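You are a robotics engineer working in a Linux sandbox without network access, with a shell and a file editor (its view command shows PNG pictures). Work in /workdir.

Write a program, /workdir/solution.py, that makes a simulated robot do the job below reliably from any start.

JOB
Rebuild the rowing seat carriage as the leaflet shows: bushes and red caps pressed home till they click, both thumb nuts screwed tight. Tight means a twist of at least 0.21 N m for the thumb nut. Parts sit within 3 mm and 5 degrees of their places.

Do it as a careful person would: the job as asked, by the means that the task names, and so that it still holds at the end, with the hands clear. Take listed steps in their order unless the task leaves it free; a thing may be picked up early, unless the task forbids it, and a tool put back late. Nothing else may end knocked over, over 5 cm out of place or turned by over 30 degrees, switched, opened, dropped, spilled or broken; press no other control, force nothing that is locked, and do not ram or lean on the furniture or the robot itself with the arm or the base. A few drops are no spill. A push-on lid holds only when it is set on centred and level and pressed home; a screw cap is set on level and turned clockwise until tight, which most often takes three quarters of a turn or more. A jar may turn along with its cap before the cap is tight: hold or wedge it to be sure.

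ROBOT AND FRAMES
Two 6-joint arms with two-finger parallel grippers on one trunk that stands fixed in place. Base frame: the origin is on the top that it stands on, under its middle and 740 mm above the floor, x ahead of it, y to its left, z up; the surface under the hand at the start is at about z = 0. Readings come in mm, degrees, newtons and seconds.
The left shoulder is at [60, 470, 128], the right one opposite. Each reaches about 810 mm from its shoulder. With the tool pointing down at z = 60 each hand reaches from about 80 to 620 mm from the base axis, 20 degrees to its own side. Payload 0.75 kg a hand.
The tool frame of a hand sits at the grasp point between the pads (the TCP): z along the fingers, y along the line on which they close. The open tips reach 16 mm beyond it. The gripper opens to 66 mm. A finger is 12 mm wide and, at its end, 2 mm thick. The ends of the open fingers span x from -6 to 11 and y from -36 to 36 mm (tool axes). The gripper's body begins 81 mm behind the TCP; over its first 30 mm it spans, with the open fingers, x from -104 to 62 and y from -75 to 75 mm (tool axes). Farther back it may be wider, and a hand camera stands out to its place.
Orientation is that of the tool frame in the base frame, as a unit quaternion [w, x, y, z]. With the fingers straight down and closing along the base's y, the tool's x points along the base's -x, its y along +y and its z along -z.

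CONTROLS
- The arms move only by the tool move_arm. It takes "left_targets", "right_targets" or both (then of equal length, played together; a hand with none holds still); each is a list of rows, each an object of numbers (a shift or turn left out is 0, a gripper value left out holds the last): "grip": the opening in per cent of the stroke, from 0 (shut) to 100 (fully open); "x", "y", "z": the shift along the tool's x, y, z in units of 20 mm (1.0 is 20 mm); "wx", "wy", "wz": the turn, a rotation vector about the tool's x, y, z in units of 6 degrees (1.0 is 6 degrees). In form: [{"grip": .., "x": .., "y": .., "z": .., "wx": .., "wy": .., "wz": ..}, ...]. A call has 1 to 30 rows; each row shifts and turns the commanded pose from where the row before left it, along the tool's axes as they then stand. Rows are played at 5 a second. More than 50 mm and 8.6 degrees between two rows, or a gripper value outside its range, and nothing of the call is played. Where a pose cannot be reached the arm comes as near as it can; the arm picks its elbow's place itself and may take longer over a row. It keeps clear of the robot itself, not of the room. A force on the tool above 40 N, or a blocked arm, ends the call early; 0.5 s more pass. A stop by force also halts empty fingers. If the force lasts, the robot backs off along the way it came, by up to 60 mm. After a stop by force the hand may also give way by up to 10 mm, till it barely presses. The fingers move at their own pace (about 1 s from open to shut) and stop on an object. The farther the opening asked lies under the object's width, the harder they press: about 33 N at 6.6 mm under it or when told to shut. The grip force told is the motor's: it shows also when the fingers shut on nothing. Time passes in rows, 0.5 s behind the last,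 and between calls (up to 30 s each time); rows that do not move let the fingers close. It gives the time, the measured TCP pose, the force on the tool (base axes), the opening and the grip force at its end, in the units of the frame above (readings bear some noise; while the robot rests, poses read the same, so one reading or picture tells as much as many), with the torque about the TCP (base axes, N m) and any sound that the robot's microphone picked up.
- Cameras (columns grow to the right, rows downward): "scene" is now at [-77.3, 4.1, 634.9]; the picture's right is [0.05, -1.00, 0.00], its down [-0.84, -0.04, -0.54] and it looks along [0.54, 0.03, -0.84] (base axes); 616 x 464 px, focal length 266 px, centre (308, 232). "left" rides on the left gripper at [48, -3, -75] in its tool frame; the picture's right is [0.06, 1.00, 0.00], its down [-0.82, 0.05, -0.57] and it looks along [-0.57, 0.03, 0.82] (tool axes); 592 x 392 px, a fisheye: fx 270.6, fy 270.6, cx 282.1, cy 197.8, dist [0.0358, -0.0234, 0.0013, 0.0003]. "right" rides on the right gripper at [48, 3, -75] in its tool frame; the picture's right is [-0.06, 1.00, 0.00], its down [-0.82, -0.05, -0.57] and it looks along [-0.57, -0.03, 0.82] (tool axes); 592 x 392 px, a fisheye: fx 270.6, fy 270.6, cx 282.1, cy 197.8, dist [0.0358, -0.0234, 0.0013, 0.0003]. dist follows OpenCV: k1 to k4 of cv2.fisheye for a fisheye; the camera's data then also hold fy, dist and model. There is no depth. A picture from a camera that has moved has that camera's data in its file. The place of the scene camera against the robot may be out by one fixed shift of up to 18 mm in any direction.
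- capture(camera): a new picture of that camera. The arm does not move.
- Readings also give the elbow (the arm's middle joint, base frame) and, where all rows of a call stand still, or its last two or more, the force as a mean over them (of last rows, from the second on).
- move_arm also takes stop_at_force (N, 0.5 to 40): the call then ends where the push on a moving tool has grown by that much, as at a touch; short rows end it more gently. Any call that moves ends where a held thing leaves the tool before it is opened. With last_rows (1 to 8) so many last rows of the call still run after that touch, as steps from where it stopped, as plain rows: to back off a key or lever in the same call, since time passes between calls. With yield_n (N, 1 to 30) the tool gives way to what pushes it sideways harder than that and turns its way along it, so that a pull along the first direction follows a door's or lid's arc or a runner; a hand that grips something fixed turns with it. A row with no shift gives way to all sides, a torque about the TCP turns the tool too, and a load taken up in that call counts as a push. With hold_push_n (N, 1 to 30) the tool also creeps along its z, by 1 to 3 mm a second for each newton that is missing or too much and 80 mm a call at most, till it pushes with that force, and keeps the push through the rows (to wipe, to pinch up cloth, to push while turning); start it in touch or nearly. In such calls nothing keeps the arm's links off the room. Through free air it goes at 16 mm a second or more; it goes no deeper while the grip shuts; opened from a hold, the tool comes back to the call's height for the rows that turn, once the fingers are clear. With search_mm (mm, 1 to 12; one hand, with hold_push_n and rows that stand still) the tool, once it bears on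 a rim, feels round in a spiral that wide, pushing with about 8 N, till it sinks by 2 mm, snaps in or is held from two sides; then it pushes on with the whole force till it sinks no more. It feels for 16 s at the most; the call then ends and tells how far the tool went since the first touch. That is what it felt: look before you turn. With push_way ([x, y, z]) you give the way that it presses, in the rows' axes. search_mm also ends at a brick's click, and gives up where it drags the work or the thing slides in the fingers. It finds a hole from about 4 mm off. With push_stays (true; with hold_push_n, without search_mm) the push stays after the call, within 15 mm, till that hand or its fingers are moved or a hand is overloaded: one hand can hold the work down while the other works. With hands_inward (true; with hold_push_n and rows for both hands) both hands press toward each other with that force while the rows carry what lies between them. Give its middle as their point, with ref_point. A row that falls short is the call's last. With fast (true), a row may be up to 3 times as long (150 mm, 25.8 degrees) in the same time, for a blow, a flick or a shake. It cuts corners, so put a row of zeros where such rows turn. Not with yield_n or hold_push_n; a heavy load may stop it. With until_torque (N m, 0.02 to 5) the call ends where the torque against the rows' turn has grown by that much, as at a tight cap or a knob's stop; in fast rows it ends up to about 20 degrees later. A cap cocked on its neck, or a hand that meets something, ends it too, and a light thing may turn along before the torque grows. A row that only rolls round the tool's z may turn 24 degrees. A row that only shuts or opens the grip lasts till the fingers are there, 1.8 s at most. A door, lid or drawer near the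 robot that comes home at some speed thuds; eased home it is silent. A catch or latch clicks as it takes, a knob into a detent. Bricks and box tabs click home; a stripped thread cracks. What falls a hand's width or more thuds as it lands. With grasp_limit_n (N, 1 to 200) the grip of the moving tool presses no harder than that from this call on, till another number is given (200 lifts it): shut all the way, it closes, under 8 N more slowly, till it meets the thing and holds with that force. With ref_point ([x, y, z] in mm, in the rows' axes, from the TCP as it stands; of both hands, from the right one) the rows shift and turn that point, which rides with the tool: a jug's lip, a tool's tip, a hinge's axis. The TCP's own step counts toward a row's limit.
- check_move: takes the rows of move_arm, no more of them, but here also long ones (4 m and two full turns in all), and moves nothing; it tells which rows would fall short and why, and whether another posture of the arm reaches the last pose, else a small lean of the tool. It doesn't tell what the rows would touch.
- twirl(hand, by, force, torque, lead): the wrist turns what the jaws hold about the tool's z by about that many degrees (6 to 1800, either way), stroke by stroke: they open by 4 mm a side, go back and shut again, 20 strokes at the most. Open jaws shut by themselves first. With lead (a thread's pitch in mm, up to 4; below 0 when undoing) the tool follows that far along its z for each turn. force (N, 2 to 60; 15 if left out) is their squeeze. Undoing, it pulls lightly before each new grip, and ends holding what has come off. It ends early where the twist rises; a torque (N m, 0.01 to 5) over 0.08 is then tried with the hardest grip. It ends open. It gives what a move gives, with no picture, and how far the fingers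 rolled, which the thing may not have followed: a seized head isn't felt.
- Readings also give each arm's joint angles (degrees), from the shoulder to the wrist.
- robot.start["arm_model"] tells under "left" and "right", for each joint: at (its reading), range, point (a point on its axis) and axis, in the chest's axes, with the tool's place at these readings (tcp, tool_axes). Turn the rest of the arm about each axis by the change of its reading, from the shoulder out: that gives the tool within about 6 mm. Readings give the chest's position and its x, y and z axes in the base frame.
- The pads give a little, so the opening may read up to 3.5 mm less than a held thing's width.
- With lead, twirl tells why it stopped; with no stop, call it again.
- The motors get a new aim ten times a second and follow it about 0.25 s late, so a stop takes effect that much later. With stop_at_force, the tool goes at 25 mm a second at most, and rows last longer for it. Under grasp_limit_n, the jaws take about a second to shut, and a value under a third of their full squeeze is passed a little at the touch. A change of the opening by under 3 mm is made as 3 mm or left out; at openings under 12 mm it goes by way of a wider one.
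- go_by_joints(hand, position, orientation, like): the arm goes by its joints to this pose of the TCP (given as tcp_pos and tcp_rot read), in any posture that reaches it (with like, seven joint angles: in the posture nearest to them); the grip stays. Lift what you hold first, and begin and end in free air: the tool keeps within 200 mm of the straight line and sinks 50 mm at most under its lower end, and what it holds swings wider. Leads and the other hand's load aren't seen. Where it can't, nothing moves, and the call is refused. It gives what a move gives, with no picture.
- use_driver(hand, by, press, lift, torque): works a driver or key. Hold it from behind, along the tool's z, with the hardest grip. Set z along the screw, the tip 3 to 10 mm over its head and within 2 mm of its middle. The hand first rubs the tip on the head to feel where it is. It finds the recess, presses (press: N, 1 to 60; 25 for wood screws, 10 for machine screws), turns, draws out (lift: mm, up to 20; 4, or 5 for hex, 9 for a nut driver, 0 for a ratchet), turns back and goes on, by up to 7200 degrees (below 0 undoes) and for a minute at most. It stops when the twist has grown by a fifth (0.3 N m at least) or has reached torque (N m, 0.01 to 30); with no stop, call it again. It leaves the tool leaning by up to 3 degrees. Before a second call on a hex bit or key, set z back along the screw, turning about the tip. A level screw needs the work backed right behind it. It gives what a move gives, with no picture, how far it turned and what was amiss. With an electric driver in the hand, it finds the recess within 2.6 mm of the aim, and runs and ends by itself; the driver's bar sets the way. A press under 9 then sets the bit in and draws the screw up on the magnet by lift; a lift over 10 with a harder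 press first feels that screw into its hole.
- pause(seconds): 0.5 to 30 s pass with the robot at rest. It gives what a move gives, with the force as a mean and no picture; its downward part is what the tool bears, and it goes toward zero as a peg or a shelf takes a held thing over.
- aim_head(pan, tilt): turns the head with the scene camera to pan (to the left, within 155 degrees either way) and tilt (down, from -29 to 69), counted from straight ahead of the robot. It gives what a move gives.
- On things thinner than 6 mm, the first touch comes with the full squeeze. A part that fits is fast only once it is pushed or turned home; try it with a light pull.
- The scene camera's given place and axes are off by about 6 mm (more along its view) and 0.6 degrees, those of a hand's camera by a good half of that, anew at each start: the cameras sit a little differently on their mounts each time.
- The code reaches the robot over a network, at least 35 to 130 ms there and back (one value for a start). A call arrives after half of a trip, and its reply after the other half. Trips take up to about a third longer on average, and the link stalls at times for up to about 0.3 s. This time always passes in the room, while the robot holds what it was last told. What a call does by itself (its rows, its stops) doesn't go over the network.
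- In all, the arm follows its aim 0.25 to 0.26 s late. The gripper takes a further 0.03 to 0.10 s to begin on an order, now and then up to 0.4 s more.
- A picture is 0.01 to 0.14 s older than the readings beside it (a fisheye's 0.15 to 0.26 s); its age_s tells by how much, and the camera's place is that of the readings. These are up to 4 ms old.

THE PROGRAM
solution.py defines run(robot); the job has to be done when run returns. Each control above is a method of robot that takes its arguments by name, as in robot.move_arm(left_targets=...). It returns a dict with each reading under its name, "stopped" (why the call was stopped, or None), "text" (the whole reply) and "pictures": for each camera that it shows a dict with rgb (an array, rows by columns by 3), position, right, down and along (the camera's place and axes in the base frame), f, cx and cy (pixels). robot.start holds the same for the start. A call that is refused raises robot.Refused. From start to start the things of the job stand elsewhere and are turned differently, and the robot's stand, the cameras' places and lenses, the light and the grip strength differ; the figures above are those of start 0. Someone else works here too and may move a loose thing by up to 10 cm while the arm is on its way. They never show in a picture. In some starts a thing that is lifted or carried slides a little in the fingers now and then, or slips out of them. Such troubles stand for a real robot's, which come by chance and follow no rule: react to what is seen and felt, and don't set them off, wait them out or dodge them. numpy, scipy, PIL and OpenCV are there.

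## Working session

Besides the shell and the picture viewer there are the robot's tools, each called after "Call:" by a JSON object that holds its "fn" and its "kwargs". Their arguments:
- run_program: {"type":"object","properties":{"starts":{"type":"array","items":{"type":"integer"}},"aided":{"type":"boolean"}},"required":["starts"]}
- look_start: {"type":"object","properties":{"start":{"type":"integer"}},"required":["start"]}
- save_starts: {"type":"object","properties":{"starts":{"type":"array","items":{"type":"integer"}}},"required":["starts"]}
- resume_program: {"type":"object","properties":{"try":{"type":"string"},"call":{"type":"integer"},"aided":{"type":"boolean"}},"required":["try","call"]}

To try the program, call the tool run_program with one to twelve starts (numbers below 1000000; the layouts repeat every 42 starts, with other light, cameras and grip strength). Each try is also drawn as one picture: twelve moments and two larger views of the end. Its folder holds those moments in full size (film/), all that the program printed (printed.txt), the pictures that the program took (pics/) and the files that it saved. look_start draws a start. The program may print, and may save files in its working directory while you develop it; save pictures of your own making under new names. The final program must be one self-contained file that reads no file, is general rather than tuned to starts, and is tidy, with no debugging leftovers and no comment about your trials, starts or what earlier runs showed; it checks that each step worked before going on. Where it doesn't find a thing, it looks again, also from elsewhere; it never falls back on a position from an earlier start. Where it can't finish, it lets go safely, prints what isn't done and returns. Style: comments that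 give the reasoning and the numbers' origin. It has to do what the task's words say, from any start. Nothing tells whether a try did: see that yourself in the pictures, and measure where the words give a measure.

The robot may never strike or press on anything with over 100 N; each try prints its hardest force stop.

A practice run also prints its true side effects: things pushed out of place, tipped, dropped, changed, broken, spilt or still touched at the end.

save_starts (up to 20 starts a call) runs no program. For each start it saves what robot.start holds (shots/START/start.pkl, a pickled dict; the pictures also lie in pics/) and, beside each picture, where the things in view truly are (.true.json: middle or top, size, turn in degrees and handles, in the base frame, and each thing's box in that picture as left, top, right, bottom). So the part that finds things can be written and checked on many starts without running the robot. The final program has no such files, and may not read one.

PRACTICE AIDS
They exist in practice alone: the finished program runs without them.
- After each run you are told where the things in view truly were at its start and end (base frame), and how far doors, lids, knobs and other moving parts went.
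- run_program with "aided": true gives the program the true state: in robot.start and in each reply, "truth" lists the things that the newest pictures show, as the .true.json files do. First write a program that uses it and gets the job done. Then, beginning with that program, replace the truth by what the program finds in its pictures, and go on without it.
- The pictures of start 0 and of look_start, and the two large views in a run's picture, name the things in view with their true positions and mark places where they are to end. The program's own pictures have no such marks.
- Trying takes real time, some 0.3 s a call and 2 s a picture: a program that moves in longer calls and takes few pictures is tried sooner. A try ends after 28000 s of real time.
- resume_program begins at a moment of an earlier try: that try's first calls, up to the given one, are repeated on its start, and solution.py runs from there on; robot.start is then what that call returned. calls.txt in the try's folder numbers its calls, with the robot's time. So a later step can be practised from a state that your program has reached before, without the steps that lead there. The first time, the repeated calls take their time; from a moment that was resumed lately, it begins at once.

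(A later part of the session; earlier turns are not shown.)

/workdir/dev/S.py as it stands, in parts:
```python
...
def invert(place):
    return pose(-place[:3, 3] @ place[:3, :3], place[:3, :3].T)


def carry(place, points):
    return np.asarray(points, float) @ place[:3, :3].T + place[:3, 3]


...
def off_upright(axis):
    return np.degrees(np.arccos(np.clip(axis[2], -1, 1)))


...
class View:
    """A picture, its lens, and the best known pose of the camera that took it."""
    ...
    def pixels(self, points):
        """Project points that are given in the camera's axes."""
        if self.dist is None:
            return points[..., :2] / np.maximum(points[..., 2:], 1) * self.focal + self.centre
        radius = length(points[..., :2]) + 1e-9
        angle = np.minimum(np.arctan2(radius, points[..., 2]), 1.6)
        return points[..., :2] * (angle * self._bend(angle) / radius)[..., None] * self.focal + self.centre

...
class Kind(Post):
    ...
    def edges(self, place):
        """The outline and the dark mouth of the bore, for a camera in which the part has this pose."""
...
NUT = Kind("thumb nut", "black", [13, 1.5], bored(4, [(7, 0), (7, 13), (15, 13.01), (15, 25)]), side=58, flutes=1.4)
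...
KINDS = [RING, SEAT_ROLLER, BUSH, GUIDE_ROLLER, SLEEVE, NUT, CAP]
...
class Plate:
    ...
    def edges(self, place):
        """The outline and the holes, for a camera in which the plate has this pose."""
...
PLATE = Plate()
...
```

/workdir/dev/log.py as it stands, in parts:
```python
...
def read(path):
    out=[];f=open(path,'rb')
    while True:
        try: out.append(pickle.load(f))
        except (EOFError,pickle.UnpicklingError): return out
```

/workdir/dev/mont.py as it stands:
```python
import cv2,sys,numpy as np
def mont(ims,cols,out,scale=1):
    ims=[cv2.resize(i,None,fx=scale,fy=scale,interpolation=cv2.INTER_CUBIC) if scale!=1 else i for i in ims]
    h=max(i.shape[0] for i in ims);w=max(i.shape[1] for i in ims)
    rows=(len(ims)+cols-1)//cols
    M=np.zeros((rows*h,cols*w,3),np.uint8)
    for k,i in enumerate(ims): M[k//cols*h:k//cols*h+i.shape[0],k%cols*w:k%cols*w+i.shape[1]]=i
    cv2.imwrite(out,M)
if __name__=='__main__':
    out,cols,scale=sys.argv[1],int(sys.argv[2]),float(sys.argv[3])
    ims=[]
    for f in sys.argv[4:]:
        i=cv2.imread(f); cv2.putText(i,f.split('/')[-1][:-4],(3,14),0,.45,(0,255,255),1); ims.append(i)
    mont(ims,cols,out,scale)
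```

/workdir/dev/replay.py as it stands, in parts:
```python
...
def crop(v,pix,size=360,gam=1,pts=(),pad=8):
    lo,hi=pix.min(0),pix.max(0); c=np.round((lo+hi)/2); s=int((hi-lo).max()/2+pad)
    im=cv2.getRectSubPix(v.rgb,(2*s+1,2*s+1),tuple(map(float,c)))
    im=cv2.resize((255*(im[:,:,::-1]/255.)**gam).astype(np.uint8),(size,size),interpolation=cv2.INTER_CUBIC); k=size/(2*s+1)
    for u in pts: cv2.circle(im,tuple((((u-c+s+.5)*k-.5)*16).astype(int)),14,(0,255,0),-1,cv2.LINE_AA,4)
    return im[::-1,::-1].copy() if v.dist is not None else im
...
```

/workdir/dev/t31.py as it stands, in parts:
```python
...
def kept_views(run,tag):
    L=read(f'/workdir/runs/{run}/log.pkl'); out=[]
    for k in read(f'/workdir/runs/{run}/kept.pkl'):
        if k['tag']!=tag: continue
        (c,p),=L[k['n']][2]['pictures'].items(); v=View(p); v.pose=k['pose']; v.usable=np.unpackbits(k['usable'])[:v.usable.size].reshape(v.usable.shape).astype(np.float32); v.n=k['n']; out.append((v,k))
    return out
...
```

```bash
cd /workdir; sed -n '/STEP 10/,$p' runs/016_start5/notes.txt | cut -c1-420 | grep -v "sees\|loose"
```

```text
[601 p120 t1174] STEP 10 side plate
[603 p121 t1178]    plate 0.88 [ 367.8 -419.2   22.8] [-0.4 -4.8 57.1] 22.15
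[603 p121 t1178] candidate plate 0.38 -90 0
[605 p122 t1182]    near 0.77 [ 0.6  0.2  0.4  1.7 -0.4 -0.6]
[606 p122 t1184]    settle [ 1.1 -1.1  0.7 -0.3 -0.1  0.1]
[607 p122 t1186]    reach [-0.2 -3.4  1.  -0.  -0.1 -0. ] [0.1, 0.2, 1.7] 
[608 p122 t1187]    grip 3.70 32.60 [0.8, -1.5, 4.9]
[610 p123 t1189]    load side plate 0.66 [  0.3 -57.2  21.6] [  0.3  -0.4 -57.3] 3.70
[612 p124 t1193]    load side plate 0.73 [  0.8 -57.1  21.5] [  0.3  -0.5 -57.3] 3.70
[612 p124 t1193]    frame right 1.00 27 [-0.4  0.  -0.1 -0.   0.1  0.2]
[613 p124 t1197]    settle [-0.5 -0.5  2.3  0.5  0.1  0.1]
[614 p125 t1197]    load side plate 0.77 [  0.9 -57.   21.5] [  0.2  -0.7 -57.3] 3.70
[615 p125 t1198]    settle [-0.4  0.2  0.8  0.1  0.1  0.2]
[616 p125 t1201]    reach [ 0.8 -0.4 -3.2 -0.1 -0.   0.1] [-0.6, 0.0, 6.3] 
[619 p126 t1205]    check 0.76 [ 0.   1.2  3.3  0.7 -0.7 -0.6]
[621 p126 t1209]    settle [-1.3 -2.3 -1.8 -0.   0.2  0. ]
[622 p126 t1210]    settle [ 0.1 -1.1  2.4 -0.3 -0.1  0.2]
[623 p126 t1213]    reach [ 0.7  0.1  0.5 -0.5  0.  -0. ] [0.3, -0.1, 1.7] 
[624 p126 t1214]    grip 3.70 33.20 [0.5, 0.6, 4.1]
[625 p126 t1215]    reach [ 0.7 -0.6 -5.6 -1.   0.4  0.3] [-3.4, -4.3, 5.0] 
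[628 p127 t1218]    check 0.72 [-0.2  1.1  1.4 -0.8 -0.6  0.2]
[630 p128 t1224] STEP 11 thumb nut
[630 p128 t1224] candidate thumb nut 2.42 right [ 471.2 -128.    12.5] [0. 0. 1.] 0.50 24.74 0
[632 p129 t1230] candidate thumb nut -5.98 right [ 475.2 -126.5   12.5] [0. 0. 1.] 0.88 24.59 0
[634 p130 t1232]    near 0.75 [-1.9 -1.4  2.8  0.  -0.   5.1]
[635 p130 t1235]    settle [ 0.7 -1.1  1.   0.3 -0.2 -0.3]
[636 p130 t1237]    reach [-0.6 -0.7  0.3 -0.1 -0.2  0.2] [1.0, -0.2, 1.0] 
[637 p130 t1238]    grip 28.50 32.00 [-1.0, -0.2, 3.7]
[639 p131 t1239]    load thumb nut 0.76 [-0.7 -0.2 29.5] [ -0.4   0.1 -57.3] 28.50
[641 p132 t1244]    load thumb nut 0.77 [ 3.1  0.  27.6] [-10.6  -0.2 -56.3] 28.50
[641 p132 t1244]    frame right 0.93 58 [ 0.1  0.9 -0.7  0.2  0.2  0.5]
[642 p132 t1247]    settle [-1.5 -1.8 -1.8 -0.4  0.3 -0.1]
[643 p132 t1248]    settle [-0.4 -3.3  1.7 -0.5  0.2  0.1]
[644 p132 t1249]    settle [-2.8 -0.3 -2.4 -0.8  0.  -0.1]
[645 p132 t1251]    settle [  2.5   0.6 -10.2  -0.4   0.4   0.2]
[645 p132 t1251] TROUBLE the arm does not get where it should
[648 p133 t1258]    load thumb nut 0.75 [ 3.5  0.  27.2] [-11.2  -0.  -56.2] 28.50
[648 p133 t1258]    frame right 0.86 59 [ 0.5 -0.2 -0.5  0.  -0.   0. ]
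[650 p134 t1261]    load thumb nut 0.75 [ 3.7  0.  26.7] [-11.1   0.1 -56.2] 28.50
[650 p134 t1261]    frame right 0.91 64 [-0.3 -0.1 -0.8 -0.   0.1  0.2]
[652 p135 t1267]    load thumb nut 0.81 [ 3.7 -0.1 26.8] [-11.2  -0.  -56.2] 28.50
[652 p135 t1267]    frame right 0.91 54 [ 1.4 -2.1 -0.5 -0.1  0.1 -0.3]
[653 p136 t1267]    load thumb nut 0.81 [ 3.7 -0.1 26.8] [-11.2  -0.  -56.2] 28.50
[653 p136 t1267] hand over 0.52 (array([ 460., -100.,    0.]), 120)
[655 p137 t1270]    load thumb nut 0.83 [ 3.6 -0.  27. ] [-11.2  -0.1 -56.2] 28.50
[656 p137 t1273]    reach [  0.3  -0.5 -12.3   0.   -0.2  -0.2] [-2.1, -1.4, -0.7] row 7 (right hand): the force on the tool changed
[657 p137 t1274]    reach [ -1.2  -1.9 -12.2  -0.4   0.3  -0.1] [-1.1, -0.9, 0.2] row 5 (right hand): the force on the tool changed
[659 p137 t1277] candidate thumb nut 0.30 right [461.3 -98.   12.5] [0. 0. 1.] 2.00 -2.18 0
[662 p138 t1283] candidate thumb nut -5.93 right [456.8 -92.8  12.5] [0. 0. 1.] 0.90 28.55 0
[664 p139 t1286]    near 0.71 [ -0.4  -0.8   0.5   0.   -0.  -15.1]
[665 p139 t1288]    settle [ 0.5  1.1  1.5  0.2 -0.  -0.1]
[666 p139 t1289]    reach [0.8 0.6 0.6 0.1 0.1 0.1] [0.9, -0.7, 0.9] 
[667 p139 t1291]    grip 28.50 33.30 [-1.2, -1.6, 3.4]
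[669 p140 t1292]    load thumb nut 0.80 [ 2.  -0.1 24.5] [ -9.7  -0.  -56.5] 28.50
[669 p140 t1292] hand over 0.52 (array([ 460., -100.,    0.]), 120)
[671 p141 t1297]    load thumb nut 0.86 [ 2.1 -0.  24.3] [ -9.8  -0.  -56.4] 28.50
[672 p141 t1300]    reach [ -0.1   2.6 -12.2   0.   -0.2   0.1] [0.6, -0.5, 0.0] row 8 (right hand): the force on the tool changed
[673 p141 t1301]    reach [ -1.6   1.4 -12.   -0.3   0.3   0.2] [4.3, 3.7, 2.3] row 4 (right hand): the force on the tool changed
[675 p141 t1304] candidate thumb nut 0.18 right [ 461.7 -101.3   12.5] [0. 0. 1.] 2.00 27.54 0
[678 p142 t1308] candidate thumb nut -5.98 right [457.5 -96.8  12.5] [0. 0. 1.] 0.88 28.19 0
[680 p143 t1310]    near 0.73 [ -0.3   0.1   0.3  -0.   -0.1 -13.3]
[681 p143 t1312]    settle [-1.7  3.1  1.2  0.3 -0.2  0.1]
[682 p143 t1314]    settle [ 2.2 -1.7  1.5 -0.  -0.2  0.5]
[683 p143 t1315]    settle [-3.6  2.5 -0.5 -0.1  0.2 -0.1]
[684 p143 t1316]    settle [ 2.4  0.3  1.2  0.1 -0.2 -0.1]
[685 p143 t1319]    reach [ 1.1  2.6 -0.   0.4 -0.3  0.1] [-1.9, -1.5, -0.3] 
[686 p143 t1320]    grip 28.50 33.10 [1.4, 2.2, 5.6]
[688 p144 t1321]    load thumb nut 0.73 [-2.2 -0.  28.2] [ -0.   -0.1 -57.3] 28.50
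[690 p145 t1326]    load thumb nut 0.77 [-2.3 -0.2 28.5] [ -0.5  -0.2 -57.3] 28.50
[690 p145 t1326]    frame right 0.92 51 [ 0.   0.1 -0.3  0.1 -0.   0. ]
[691 p145 t1328]    settle [-1.2  0.6  1.4  0.3 -0.2  0.3]
[692 p145 t1329]    settle [-0.2  1.1  2.   0.3  0.1 -0.1]
[693 p145 t1331]    reach [ 0.3  1.6 -7.4 -0.3  0.5  0.2] [1.2, 2.5, 3.9] 
[694 p145 t1400]    twirl stops so far: 1, the hardest at 44 N fingers rolled: 337.0 strokes: 5 65.50 [ 13.3  71.2 123.3]
[696 p145 t1402]    settle [-2.3  1.8 -0.6 -0.1  0.1  0. ]
[697 p145 t1403]    settle [ 0.4 -1.1 -0.4 -0.2  0.1  0.3]
[698 p145 t1476]    twirl stops so far: 1, the hardest at 44 N fingers rolled: 140.0 strokes: 4 65.90 [ 12.   69.8 113.2]
[700 p145 t1478]    settle [-0.4  0.6  1.1 -0.1  0.  -0. ]
[701 p145 t1550]    twirl stops so far: 1, the hardest at 44 N fingers rolled: 448.0 strokes: 4 65.90 [ 11.5  70.9 116.4]
[703 p145 t1553]    settle [-1.7  1.1 -0.2 -0.5 -0.  -0. ]
[704 p145 t1554]    settle [ 1.3 -1.5 -1.4  0.3  0.2  0. ]
[705 p145 t1555]    settle [-1.8  1.5  3.3  0.3 -0.3 -0. ]
[706 p145 t1556]    settle [0.9 0.1 1.3 0.1 0.  0. ]
[707 p145 t1633]    twirl stops so far: 1, the hardest at 44 N fingers rolled: 308.0 strokes: 4 65.50 [ 11.3  70.3 112.2]
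[709 p145 t1635]    settle [-2.6  1.3 -1.2 -0.3  0.1  0.3]
[710 p145 t1636]    settle [ 0.5  0.5 -0.8  0.   0.1  0.1]
[711 p145 t1701]    twirl stops so far: 1, the hardest at 44 N fingers rolled: 122.0 strokes: 4 65.90 [ 13.   70.4 119.1]
[713 p145 t1703]    settle [-0.3  1.6  1.7  0.3  0.1  0.2]
[714 p145 t1704]    settle [ 0.4 -0.   0.4 -0.3 -0.1 -0.3]
[717 p146 t1707]    check 0.98 [ 0.1  0.9  4.5 -0.   0.   7.9]
[719 p146 t1711]    settle [-1.6  2.5  2.8  0.3 -0.1  0.5]
[720 p146 t1712]    settle [ 2.2 -1.2 -1.2 -0.3 -0.4 -0.7]
[721 p146 t1714]    settle [-2.7  1.5 -0.5  0.1  0.2  0.5]
[722 p146 t1715]    settle [ 2.9 -1.1  3.3  0.5 -0.3 -0.5]
[723 p146 t1717]    reach [-3.   0.7 -0.8 -0.2 -0.   0.3] [3.7, 5.9, 1.0] 
[724 p146 t1718]    grip 28.50 32.80 [1.0, 4.5, 0.0]
[725 p146 t1719]    reach [ 0.7 -0.8 -4.4 -0.4  0.  -0. ] [2.6, 6.8, 2.7] 
[726 p146 t1788]    twirl stops so far: 1, the hardest at 44 N fingers rolled: 192.0 strokes: 4 65.90 [ 12.6  70.3 114.9]
[728 p146 t1790]    settle [-1.4  0.3 -0.9 -0.1  0.2  0.1]
[729 p146 t1863]    twirl stops so far: 1, the hardest at 44 N fingers rolled: 128.0 strokes: 4 65.90 [ 11.7  68.5 113.3]
[731 p146 t1865]    settle [-0.1  0.6  1.4  0.3 -0.2 -0. ]
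[732 p146 t1929]    twirl stops so far: 1, the hardest at 44 N fingers rolled: 80.0 strokes: 2 stopped: the twist at the wrist rose to the torque asked for 65.90 [  9.1  70.8 113.1]
[735 p147 t1932]    check 0.73 [-1.6  0.8  3.3  0.  -0.   5.8]
[735 p147 t1932] STEP 12 thumb nut
[735 p147 t1932] candidate thumb nut 4.57 right [470.5  12.   12.5] [0. 0. 1.] 0.62 34.57 12
[738 p148 t1936] candidate thumb nut -1.51 right [470.5  12.8  12.5] [0. 0. 1.] 0.91 79.62 24
[740 p149 t1940]    near 0.66 [ 0.2 -2.5  2.  -0.  -0.  11.8]
[741 p149 t1942]    settle [-2.3  2.  -3.7 -0.2  0.1  0.2]
[742 p149 t1943]    settle [ 1.8  0.4  3.4  0.3 -0.2  0.2]
[743 p149 t1945]    reach [ 0.9 -0.8 -1.3  0.   0.2  0.3] [-5.3, -4.9, 0.9] 
[744 p149 t1946]    grip 28.50 33.10 [-2.7, -2.7, 0.7]
[746 p150 t1947]    load thumb nut 0.54 [-1.5  0.2 37.1] [ -9.6  -0.3 -56.5] 28.50
[746 p150 t1947] hand over 0.52 (array([ 460., -100.,    0.]), 120)
[748 p151 t1950]    load thumb nut 0.58 [-2.3  0.3 38.7] [ -9.4  -0.4 -56.5] 28.50
[749 p151 t1954]    reach [-1.4  1.6 -4.8  0.3  0.2  0.1] [-0.9, -0.3, -1.8] row 9 (right hand): the force on the tool changed
[751 p151 t1956] candidate thumb nut 0.21 right [ 461.5 -101.7   12.5] [0. 0. 1.] 2.00 12.52 0
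[754 p152 t1962] candidate thumb nut -5.96 right [ 467.2 -111.2   12.5] [0. 0. 1.] 0.87 26.37 0
[756 p153 t1964]    near 0.73 [ -0.4  -1.6  -0.3  -0.   -0.  -14.5]
[757 p153 t1966]    settle [ 1.2  0.8  1.2 -0.1 -0.1  0.3]
[758 p153 t1968]    reach [ 0.2  1.4 -1.3  0.  -0.1  0.2] [0.9, 1.0, 1.1] 
[759 p153 t1969]    grip 28.50 33.50 [1.9, 2.1, 4.6]
[761 p154 t1970]    load thumb nut 0.73 [-2.6 -0.1 29.6] [  1.2   0.2 -57.3] 28.50
[763 p155 t1974]    load thumb nut 0.68 [-0.3 -0.1 28.4] [ -4.7   0.3 -57.1] 28.50
[763 p155 t1974]    frame right 0.90 49 [-0.3  0.5 -1.  -0.1  0.  -0. ]
[764 p155 t1976]    settle [-0.   2.8 -2.4 -0.1 -0.   0.1]
[765 p155 t1977]    settle [-0.2 -0.8  0.  -0.1  0.4  0.2]
[766 p155 t1979]    reach [-0.4 -0.1 -8.2  0.   0.2  0.1] [-0.6, 0.3, -2.9] row 4 (right hand): the force on the tool changed
[767 p155 t1981]    reach [-0.5 -0.2 -8.2  0.1 -0.1  0.1] [0.3, 0.2, 1.3] row 4 (right hand): the force on the tool changed
[768 p155 t2024]    twirl stops so far: 1, the hardest at 44 N fingers rolled: 720.0 strokes: 5 44.80 [ 13.3 -70.3 127.1]
[770 p155 t2026]    settle [-0.4  0.2 -0.9  0.   0.2  0.4]
[771 p155 t2078]    twirl stops so far: 1, the hardest at 44 N fingers rolled: 720.0 strokes: 5 44.80 [ 13.8 -67.8 117.5]
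[773 p155 t2080]    settle [-1.   0.6 -1.6 -0.2  0.  -0.1]
[774 p155 t2118]    twirl stops so far: 1, the hardest at 44 N fingers rolled: 298.0 strokes: 4 stopped: the twist at the wrist rose to the torque asked for 44.80 [ 14.3 -69.  122.6]
[777 p156 t2120]    check 0.77 [-0.1  0.5  1.9 -0.  -0.  15.4]
[777 p156 t2120] STEP 13 push cap
[777 p156 t2120] candidate push cap 0.06 right [ 122.2 -298.2    8. ] [0. 0. 1.] 0.97 70.07 0
[780 p157 t2125] candidate push cap -6.00 right [ 122.2 -296.8    8. ] [0. 0. 1.] 0.96 70.23 0
[782 p158 t2127]    near 1.00 [-0.2 -0.2 -0.7  0.1 -0.  -0. ]
[783 p158 t2130]    settle [-0.2  0.8  0.1  0.5 -0.1  0.1]
[784 p158 t2132]    reach [ 0.8  0.2 -0.   0.1 -0.  -0. ] [0.2, 0.4, 1.2] 
[785 p158 t2133]    grip 17.00 33.30 [1.9, -0.8, 3.5]
[787 p159 t2135]    load push cap 1.00 [-1.1 -0.  20.3] [  0.8  -0.1 -57.3] 17.00
[789 p160 t2140]    load push cap 1.00 [-0.9 -0.1 20.3] [  0.3  -0.1 -57.3] 17.00
[789 p160 t2140]    frame right 0.86 44 [-1.3 -0.8 -0.4 -0.   0.1  0.5]
[790 p160 t2142]    settle [ 0.7  0.3 -0.3 -0.2  0.1 -0. ]
[791 p160 t2145]    reach [  1.    1.4 -24.5  -1.5   0.7  -0.1] [-5.9, -8.3, 28.6]  heard: snap
[794 p161 t2148]    check 1.00 [-0.2 -0.3 -0.4 -0.1 -0.   0. ]
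[794 p161 t2148] STEP 14 push cap
[794 p161 t2148] candidate push cap 3.11 right [ 563.2 -344.8    8. ] [0. 0. 1.] 0.93 -106.03 0
[796 p162 t2152] candidate push cap -2.38 right [ 563.2 -340.8    8. ] [0. 0. 1.] 0.96 -150.61 0
[798 p163 t2155]    near 1.00 [-0.3 -0.4 -0.8 -0.   0.1 -0. ]
[799 p163 t2158]    settle [ 0.4  1.4 -2.4 -0.2  0.  -0. ]
[800 p163 t2160]    reach [-0.3  0.3 -1.5 -0.   0.1  0.1] [0.5, 0.0, 0.9] 
[801 p163 t2161]    grip 17.00 33.30 [-0.5, -0.7, 4.2]
[803 p164 t2163]    load push cap 1.00 [ 0.4 -0.1 21.2] [  0.6   0.1 -57.3] 17.00
[806 p165 t2171]    load push cap 1.00 [ 0.6 -0.  22.3] [  0.4   0.1 -57.3] 17.00
[806 p165 t2171]    frame right 0.87 53 [-0.1  1.1  0.3  0.2  0.  -0.1]
[807 p165 t2173]    settle [-1.4  0.1  0.6  0.2  0.1  0. ]
[808 p165 t2175]    settle [ 0.5 -0.6  0.1 -0.2 -0.3 -0. ]
[809 p165 t2178]    reach [ -1.1  -2.5 -21.2  -2.1   1.3   0. ] [-3.6, -5.7, 28.8]  heard: snap
[812 p166 t2180]    check 0.90 [-0.3  0.9 -0.1  0.1 -0.1 -0. ]
```

```bash
cd /workdir; for s in 4 6 0 2; do echo == $s; sed -n '/STEP 11/,$p' runs/016_start$s/notes.txt | cut -c1-260 | grep -v "sees\|loose\|candid" | awk '{print} /TROUBLE/{exit}' | grep -v settle; done; cat dev/t31.py
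```

```text
== 4
[355 p87 t619] STEP 11 thumb nut
[359 p89 t626]    near 0.88 [-0.7 -0.4  0.3 -0.  -0.  22.6]
[361 p89 t630]    reach [ 0.2  1.   1.4  0.4 -0.2  0.2] [1.1, -0.3, 1.5] 
[362 p89 t631]    grip 28.50 33.50 [1.2, -0.2, 2.5]
[364 p90 t632]    load thumb nut 0.74 [-1.  -0.  27.8] [  1.7  -0.4 -57.3] 28.50
[366 p91 t637]    load thumb nut 0.70 [ 0.6  0.1 27. ] [ -2.5  -0.3 -57.2] 28.50
[366 p91 t637]    frame right 0.93 54 [ 0.9  2.2 -0.5  0.   0.1  0.3]
[369 p91 t642]    reach [-0.2  0.5 -8.3  0.1  0.2  0.1] [-1.0, -1.5, 0.0] row 5 (right hand): the force on the tool changed
[370 p91 t644]    reach [ 0.1  1.2 -9.4  0.1  0.1 -0.1] [-2.3, -3.4, -1.4] row 2 (right hand): the force on the tool changed
[371 p91 t688]    twirl fingers rolled: 0.0 strokes: 0 stopped: the grip shut on nothing 0.00 [  9.   67.9 129.9]
[374 p92 t690]    check 0.19 [-2.4 -1.4 20.5  0.  -0.  -2. ]
[377 p93 t694]    check 0.19 [-0.1 -0.5  9.3  0.  -0.   6.6]
[379 p94 t697]    check 0.14 [-0.6  0.2  1.6 -0.   0.  11. ]
[379 p94 t697] TROUBLE the thumb nut is not on its pin
== 6
[420 p105 t739] STEP 11 thumb nut
[424 p107 t745]    near 0.73 [-0.   0.1  0.1  0.   0.  18.5]
[426 p107 t749]    reach [-0.   0.5  0.5  0.5 -0.4  0.1] [-0.3, 0.8, 1.1] 
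[427 p107 t750]    grip 28.30 30.80 [-0.1, 0.7, 6.9]
[429 p108 t751]    load thumb nut 0.75 [ 1.4 -0.1 27.4] [ -2.9   0.1 -57.2] 28.30
[431 p109 t759]    load thumb nut 0.75 [ 4.6 -0.  25.3] [-10.4   0.4 -56.4] 28.30
[431 p109 t759]    frame right 0.94 48 [ 0.5 -0.7  0.1  0.2  0.2  0.3]
[435 p109 t765]    reach [ -1.    0.  -11.6  -1.2   1.    0.4] [1.7, 2.1, 4.7] 
[436 p109 t782]    twirl heard: thud, thud, thud, thud stops so far: 1, the hardest at 41 N fingers rolled: 0.0 strokes: 0 stopped: the grip shut on nothing 0.00 [ 14.   68.9 126.3]
[439 p110 t785]    check 0.00 [0. 0. 7. 0. 0. 0.]
[442 p111 t790]    check 0.00 [ 0. -0.  7.  0.  0.  0.]
[444 p112 t793]    check 0.12 [-0.2  0.1  5.5 -0.  -0.  14.6]
[444 p112 t793] TROUBLE the thumb nut is not on its pin
== 0
[405 p99 t719] STEP 11 thumb nut
[409 p101 t725]    near 0.84 [-0.9 -0.6  1.9  0.  -0.  -6.8]
[411 p101 t728]    reach [ 0.3 -0.3  0.9  0.2 -0.1 -0.1] [-0.5, 0.3, 0.8] 
[412 p101 t729]    grip 28.50 32.80 [0.6, 0.2, 7.0]
[414 p102 t730]    load thumb nut 0.74 [-0.1  0.1 29.3] [ -0.1  -0.3 -57.3] 28.50
[416 p103 t736]    load thumb nut 0.72 [ 0.1 -0.  29.3] [ -0.9  -0.3 -57.3] 28.50
[416 p103 t736]    frame right 0.93 56 [ 1.6  1.3 -1.2 -0.   0.1  0.2]
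[418 p103 t740]    reach [-0.2 -0.9 -7.4 -0.6  0.5  0.1] [2.7, 3.4, 7.3] 
[419 p103 t811]    twirl stops so far: 1, the hardest at 43 N fingers rolled: 361.0 strokes: 6 65.80 [ 13.   69.  120.3]
[423 p103 t906]    twirl stops so far: 1, the hardest at 43 N fingers rolled: 323.0 strokes: 7 65.90 [ 14.8  73.7 125. ]
[426 p103 t980]    twirl stops so far: 1, the hardest at 43 N fingers rolled: 116.0 strokes: 4 65.90 [ 12.9  71.9 112.8]
[430 p103 t1066]    twirl stops so far: 1, the hardest at 43 N fingers rolled: 272.0 strokes: 7 65.60 [ 12.7  71.2 112.5]
[434 p103 t1138]    twirl stops so far: 1, the hardest at 43 N fingers rolled: 427.0 strokes: 4 65.80 [ 13.6  74.  118.6]
[440 p104 t1144]    check 0.81 [-1.1  1.9  4.4 -0.   0.  -0.2]
[444 p104 t1150]    reach [ 0.2 -0.3  0.   0.   0.   0. ] [3.6, 6.0, 1.5] 
[445 p104 t1151]    grip 28.50 32.90 [3.8, 6.1, 1.2]
[446 p104 t1153]    reach [-0.1 -1.7 -4.3 -0.2  0.1 -0. ] [3.0, 5.2, 4.5] 
[447 p104 t1233]    twirl stops so far: 1, the hardest at 43 N fingers rolled: 220.0 strokes: 4 65.90 [ 12.5  72.2 117. ]
[450 p104 t1309]    twirl stops so far: 1, the hardest at 43 N fingers rolled: 95.0 strokes: 4 65.80 [ 13.8  71.2 121.3]
[453 p104 t1384]    twirl stops so far: 1, the hardest at 43 N fingers rolled: 44.0 strokes: 4 stopped: the twist at the wrist rose to the torque asked for 65.90 [ 10.9  73.9 112.4]
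[456 p105 t1387]    check 0.88 [-1.2  0.8  3.3 -0.   0.  -2.8]
[456 p105 t1387] STEP 12 thumb nut
[459 p106 t1391]    near 1.00 [-0.7 -0.2  1.8 -0.  -0.  13.9]
[461 p106 t1396]    reach [ 0.9 -0.8 -1.4  0.2 -0.2 -0.2] [0.4, 0.3, 2.2] 
[462 p106 t1397]    grip 28.50 33.60 [0.5, 0.5, 5.7]
[464 p107 t1398]    load thumb nut 0.70 [ 0.3  0.1 29.8] [ -2.5  -0.3 -57.2] 28.50
[466 p108 t1405]    load thumb nut 0.74 [ 3.4  0.3 28.2] [-10.7  -0.5 -56.3] 28.50
[466 p108 t1405]    frame right 0.90 48 [ 0.4 -2.7 -1.2  0.  -0.  -0. ]
[470 p108 t1412]    reach [ -0.5  -0.1 -10.1  -0.4   0.4   0. ] [0.1, -0.2, 1.9] row 3 (right hand): the force on the tool changed
[471 p108 t1413]    reach [ -0.    0.3 -10.1  -0.7   0.8   0. ] [-0.3, -0.7, 1.3] row 4 (right hand): the force on the tool changed
[472 p108 t1437]    twirl stops so far: 1, the hardest at 43 N fingers rolled: 200.0 strokes: 2 stopped: the grip shut on nothing 0.00 [ 12.9 -72.9 132. ]
[475 p109 t1440]    check 0.10 [ 0.7  0.   9.7 -0.  -0.   5.6]
[478 p110 t1444]    check 0.07 [0.6 0.2 6.3 0.  0.  0.2]
[480 p111 t1448]    check 0.00 [0. 0. 7. 0. 0. 0.]
[480 p111 t1448] TROUBLE the thumb nut is not on its pin
== 2
[382 p94 t679] STEP 11 thumb nut
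[386 p96 t684]    near 0.86 [-0.4  0.6  0.5  0.  -0.   9.5]
[390 p96 t691]    reach [-2.3  0.6 -1.1 -0.1  0.3  0. ] [0.4, -0.8, 0.9] 
[391 p96 t692]    grip 28.60 32.70 [1.6, -0.3, 3.6]
[393 p97 t694]    load thumb nut 0.95 [ 1.  -0.2 29.8] [  8.2   0.3 -56.7] 28.60
[393 p97 t694] hand over 0.29 (array([ 240., -260.,    0.]), 0)
[395 p98 t696]    load thumb nut 0.97 [ 0.6 -0.2 29.5] [  9.9   0.5 -56.4] 28.60
[396 p98 t699]    reach [  1.6  -0.3 -11.7  -0.2   0.3  -0.2] [-0.5, -0.9, -0.6] row 7 (right hand): the force on the tool changed
[397 p98 t700]    reach [  1.6  -0.2 -11.7  -0.    0.3  -0.3] [0.1, -0.8, -0.7] row 3 (right hand): the force on the tool changed
[404 p100 t708]    near 0.78 [-1.2 -1.1  3.2  0.  -0.   0.5]
[406 p100 t712]    reach [-0.4  0.2  1.5  0.3  0.2 -0.3] [0.3, 0.0, 1.3] 
[407 p100 t712]    grip 28.60 32.60 [2.0, 0.7, 6.4]
[409 p101 t714]    load thumb nut 0.70 [ 0.4 -0.  28.6] [ -2.3  -0.1 -57.3] 28.60
[411 p102 t720]    load thumb nut 0.79 [-2.4 -0.1 30.9] [  1.1  -0.2 -57.3] 28.60
[411 p102 t720]    frame right 0.86 64 [ 0.7 -0.  -1.8  0.1  0.   0.1]
[414 p102 t724]    reach [-0.7  1.3 -6.8 -0.5 -0.   0.4] [1.2, 2.4, 3.0] 
[415 p102 t792]    twirl stops so far: 1, the hardest at 43 N fingers rolled: 720.0 strokes: 7 44.20 [ 13.8  69.5 121.7]
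[419 p102 t857]    twirl stops so far: 1, the hardest at 43 N fingers rolled: 720.0 strokes: 5 65.60 [ 12.3  68.4 114.8]
[423 p102 t921]    twirl stops so far: 1, the hardest at 43 N fingers rolled: 221.0 strokes: 4 stopped: the twist at the wrist rose to the torque asked for 66.00 [ 14.5  71.  118.3]
[426 p103 t923]    check 0.95 [ -0.2  -0.2   3.3   0.   -0.1 -13.2]
[426 p103 t923] STEP 12 thumb nut
[431 p105 t930]    near 0.75 [  0.1  -0.8   0.4   0.    0.1 -20.7]
[433 p105 t934]    reach [-1.5  1.2 -0.3  0.6 -0.1  0.4] [0.9, -0.6, 1.4] 
[434 p105 t935]    grip 28.60 33.70 [0.4, 0.5, 7.5]
[436 p106 t936]    load thumb nut 0.67 [ 2.4 -0.  28.2] [ -2.6  -0.  -57.2] 28.60
[438 p107 t940]    load thumb nut 0.71 [ 5.9  0.5 26.3] [-12.3  -1.1 -56. ] 28.60
[438 p107 t940]    frame right 0.87 54 [-0.1 -2.4 -0.9 -0.2  0.   0.1]
[442 p107 t946]    reach [  0.2   0.5 -10.6  -0.1   0.2   0.1] [0.8, 0.1, 1.9] row 3 (right hand): the force on the tool changed
[443 p107 t947]    reach [  0.2  -0.3 -10.7  -0.4   0.1   0.1] [-0.2, 0.6, 1.2] row 5 (right hand): the force on the tool changed
[444 p107 t971]    twirl stops so far: 1, the hardest at 43 N fingers rolled: 190.0 strokes: 2 stopped: the grip shut on nothing 0.00 [ 15.  -68.3 131.4]
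[447 p108 t974]    check 0.23 [-1.  -0.   4.8 -0.   0.  -9.4]
[450 p109 t978]    check 0.12 [ -0.1  -0.2  -0.3  -0.    0.  -16.9]
[452 p110 t982]    check 0.00 [0. 0. 7. 0. 0. 0.]
[452 p110 t982] TROUBLE the thumb nut is not on its pin
from replay import *
from mont import mont
import time
def kept_views(run,tag):
    L=read(f'/workdir/runs/{run}/log.pkl'); out=[]
    for k in read(f'/workdir/runs/{run}/kept.pkl'):
        if k['tag']!=tag: continue
        (c,p),=L[k['n']][2]['pictures'].items(); v=View(p); v.pose=k['pose']; v.usable=np.unpackbits(k['usable'])[:v.usable.size].reshape(v.usable.shape).astype(np.float32); v.n=k['n']; out.append((v,k))
    return out
if __name__=='__main__':
  ims=[]
  for s in(0,3,7):
    for v,k in kept_views(f'015_start{s}','plate'):
        t=time.time(); fits=[]
        for yaw in(0,180):
            place=k['place']@pose(axes=turn(Z*yaw)); po=lambda st:invert(v.pose)@nudge(place,st)
            mean,cov=np.zeros(6),np.diag(np.square([8,8,8,6,6,4.]))
            st=search_edges(v,PLATE.edges(po(mean)),po,mean,cov,likeness(v,'grey'),(12,8,5,3,2))
            f=fit_edges(v,PLATE.edges,po,mean,cov,(5,3,2,1.5),state=st); fits.append((f.share,nudge(place,f.state),f))
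        b=max(fits,key=lambda x:x[0]); P=b[1]
        print(s,v.n,[round(x[0],2) for x in fits],b[2].count,carry(P,[0,0,11]),P[:3,2]*57.3,round(heading(P[:3,0]),1),step_to(P,k['place'])[:3],round(time.time()-t,2))
        c=invert(v.pose)@P; px=v.pixels(carry(c,PLATE.edges(c).points)); ims.append(crop(v,np.clip(px,0,[592,392]),450,.8,px))
  mont(ims,4,'/workdir/tmp/a.png')
```

```bash
cd /workdir/dev; cat > fits.py <<'E'
"""python3 fits.py COLS SIZE run:n1,n2 ... : crops with the kept part fits drawn (raw | overlay)"""
import sys
from replay import *
from mont import mont
from t31 import kept_views
K={k.name:k for k in KINDS+[PLATE]}
ims=[]
for spec in sys.argv[3:]:
    run,ns=spec.split(':'); kv=kept_views(run,'part')
    for n in map(int,ns.split(',')):
        c=[(v,k) for v,k in kv if v.n==n]
        if not c: print('none',run,n); continue
        v,k=max(c,key=lambda x:x[1]['share']); kind=K[k['kind']]; P=invert(k['eye'])@k['result']
        px=v.pixels(carry(P,kind.edges(P).points)); hull=np.clip(v.pixels(carry(P,kind.hull)),0,[592,392])
        for pts in((),px):
            im=crop(v,hull,int(sys.argv[2]),.55,pts,pad=14); cv2.putText(im,f"{run[4:]} {n} {k['share']:.2f}",(3,14),0,.5,(0,255,255),1); ims.append(im)
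mont(ims,int(sys.argv[1]),'/workdir/tmp/a.png')
E
python3 fits.py 6 300 016_start0:409,414,416,459,464,466 016_start6:424,429,431 016_start2:386,393,395,431,436,438
```

```text
(no output)
```

View /workdir/tmp/a.png

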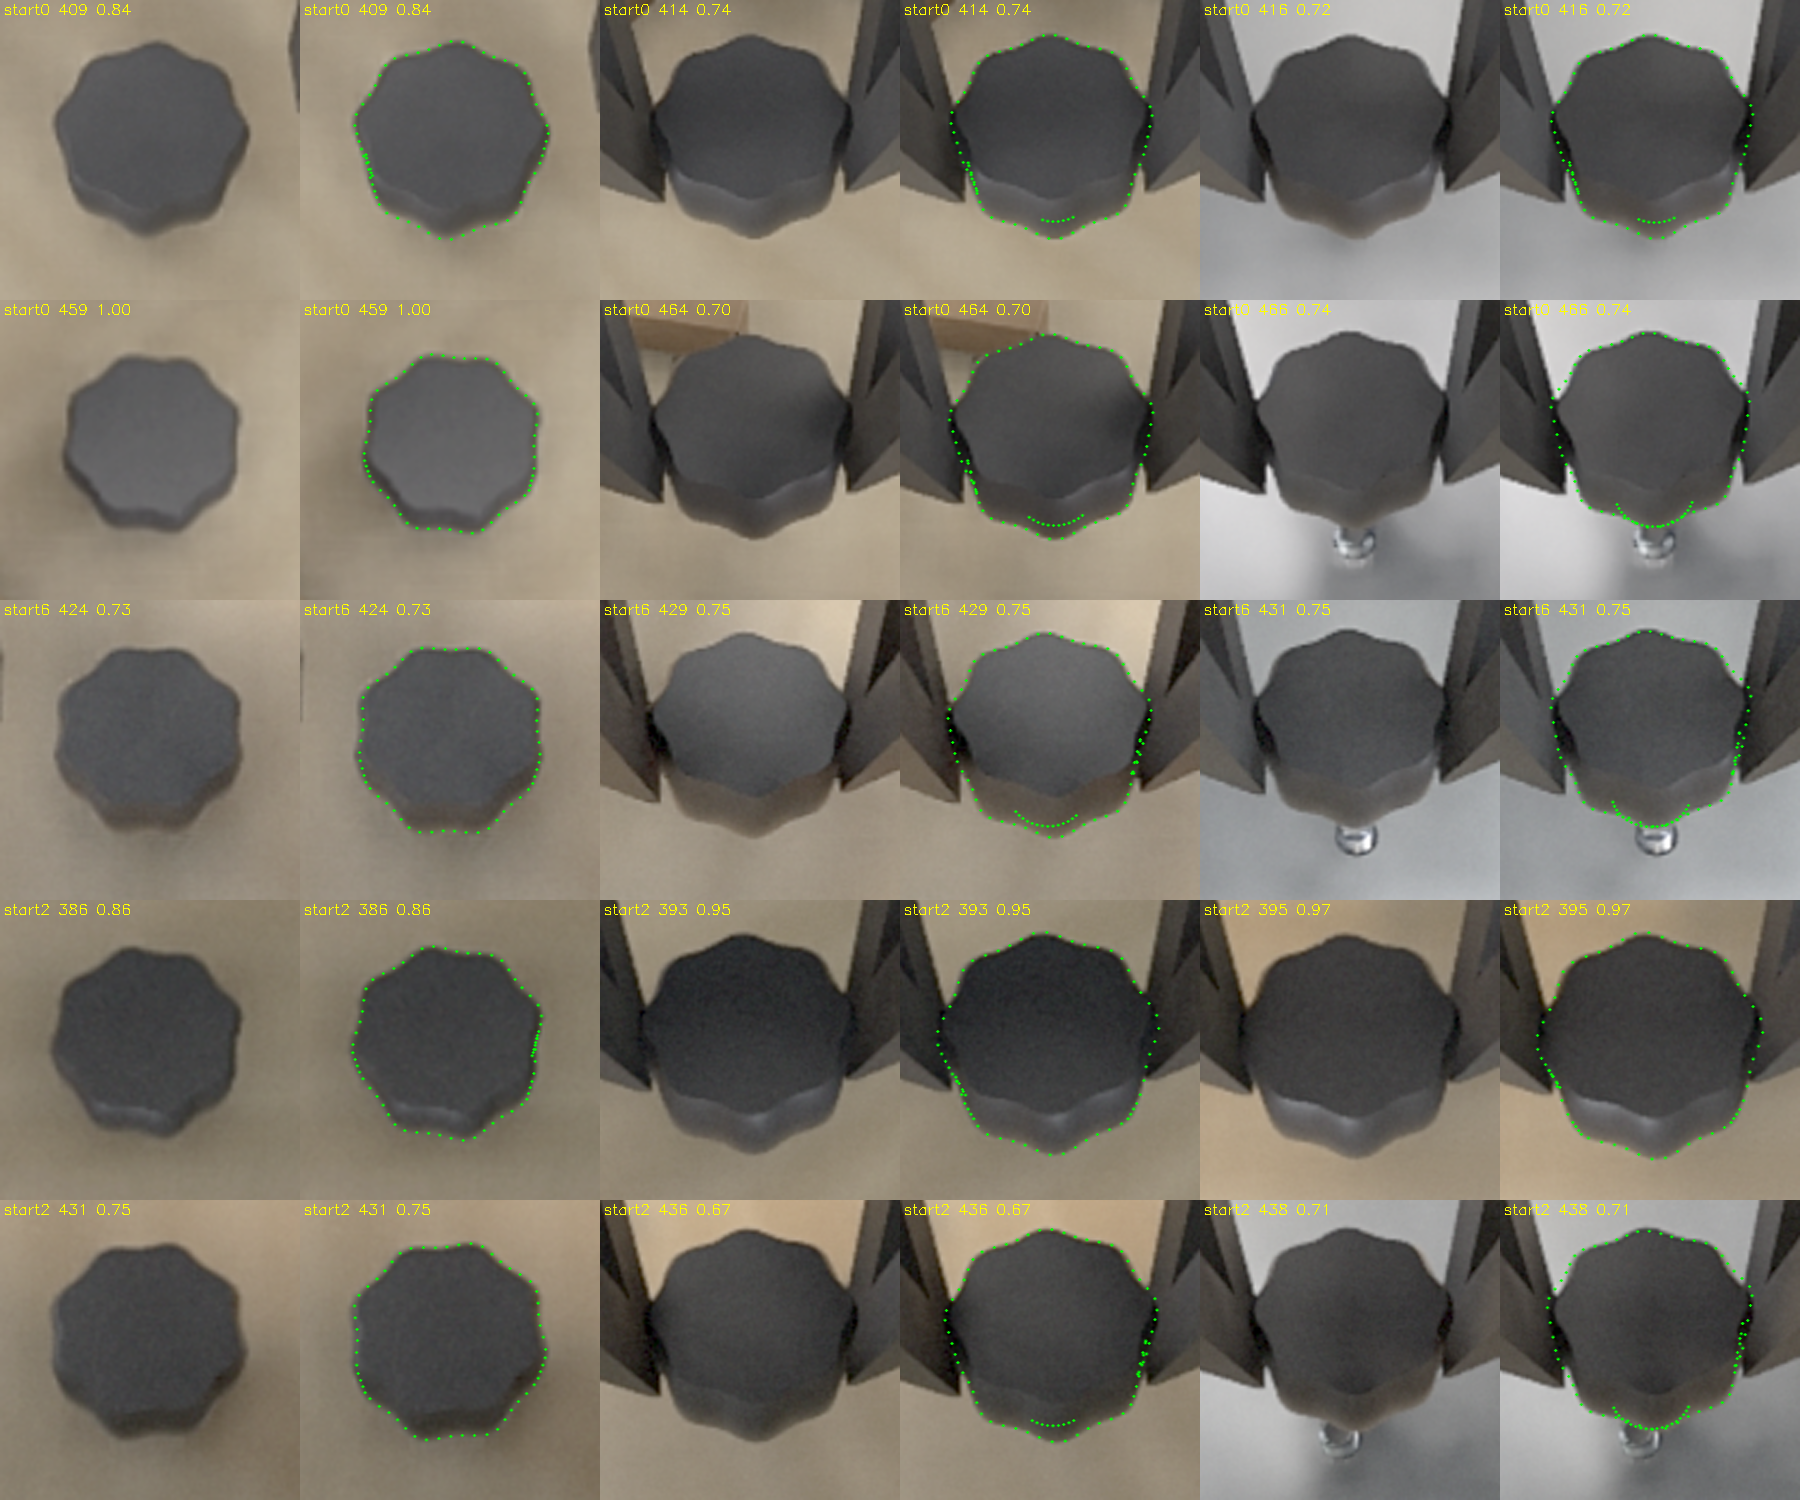

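```bash
cd /workdir/dev; cat > t34.py <<'E'
from replay import *
from t31 import kept_views
import pickle
out=[]
for s in (0,2,3,4,5,6,9):
    L=read(f'/workdir/runs/016_start{s}/log.pkl'); seen=set()
    for k in read(f'/workdir/runs/016_start{s}/kept.pkl'):
        if k['tag']!='part' or k['kind']!='thumb nut' or k['share']<.6 or k['n'] in seen: continue
        seen.add(k['n'])
        (c,p),=L[k['n']][2]['pictures'].items()
        out.append((s,p,k))
    print(s,len(seen))
pickle.dump(out,open('/workdir/tmp/nuts.pkl','wb'))
E
python3 t34.py; cat > t35.py <<'E'
from replay import *
from mont import mont
import pickle
D=pickle.load(open('/workdir/tmp/nuts.pkl','rb'))
ims=[]
for s,p,k in D:
    if k['pivot'] is None and abs(k['result'][2,2])<.8:
        v=View(p); P=invert(k['eye'])@k['result']; hull=np.clip(v.pixels(carry(P,NUT.hull)),0,[592,392])
        im=crop(v,hull,300,.55,(),pad=10); cv2.putText(im,f"{s} {k['n']} {k['share']:.2f} {off_upright(k['result'][:3,2]):.0f}",(3,14),0,.5,(0,255,255),1); ims.append(im)
print(len(ims)); mont(ims[:12],6,'/workdir/tmp/a.png')
E
python3 t35.py
```

```text
0 41
2 24
3 56
4 68
5 21
6 28
9 13
33
```

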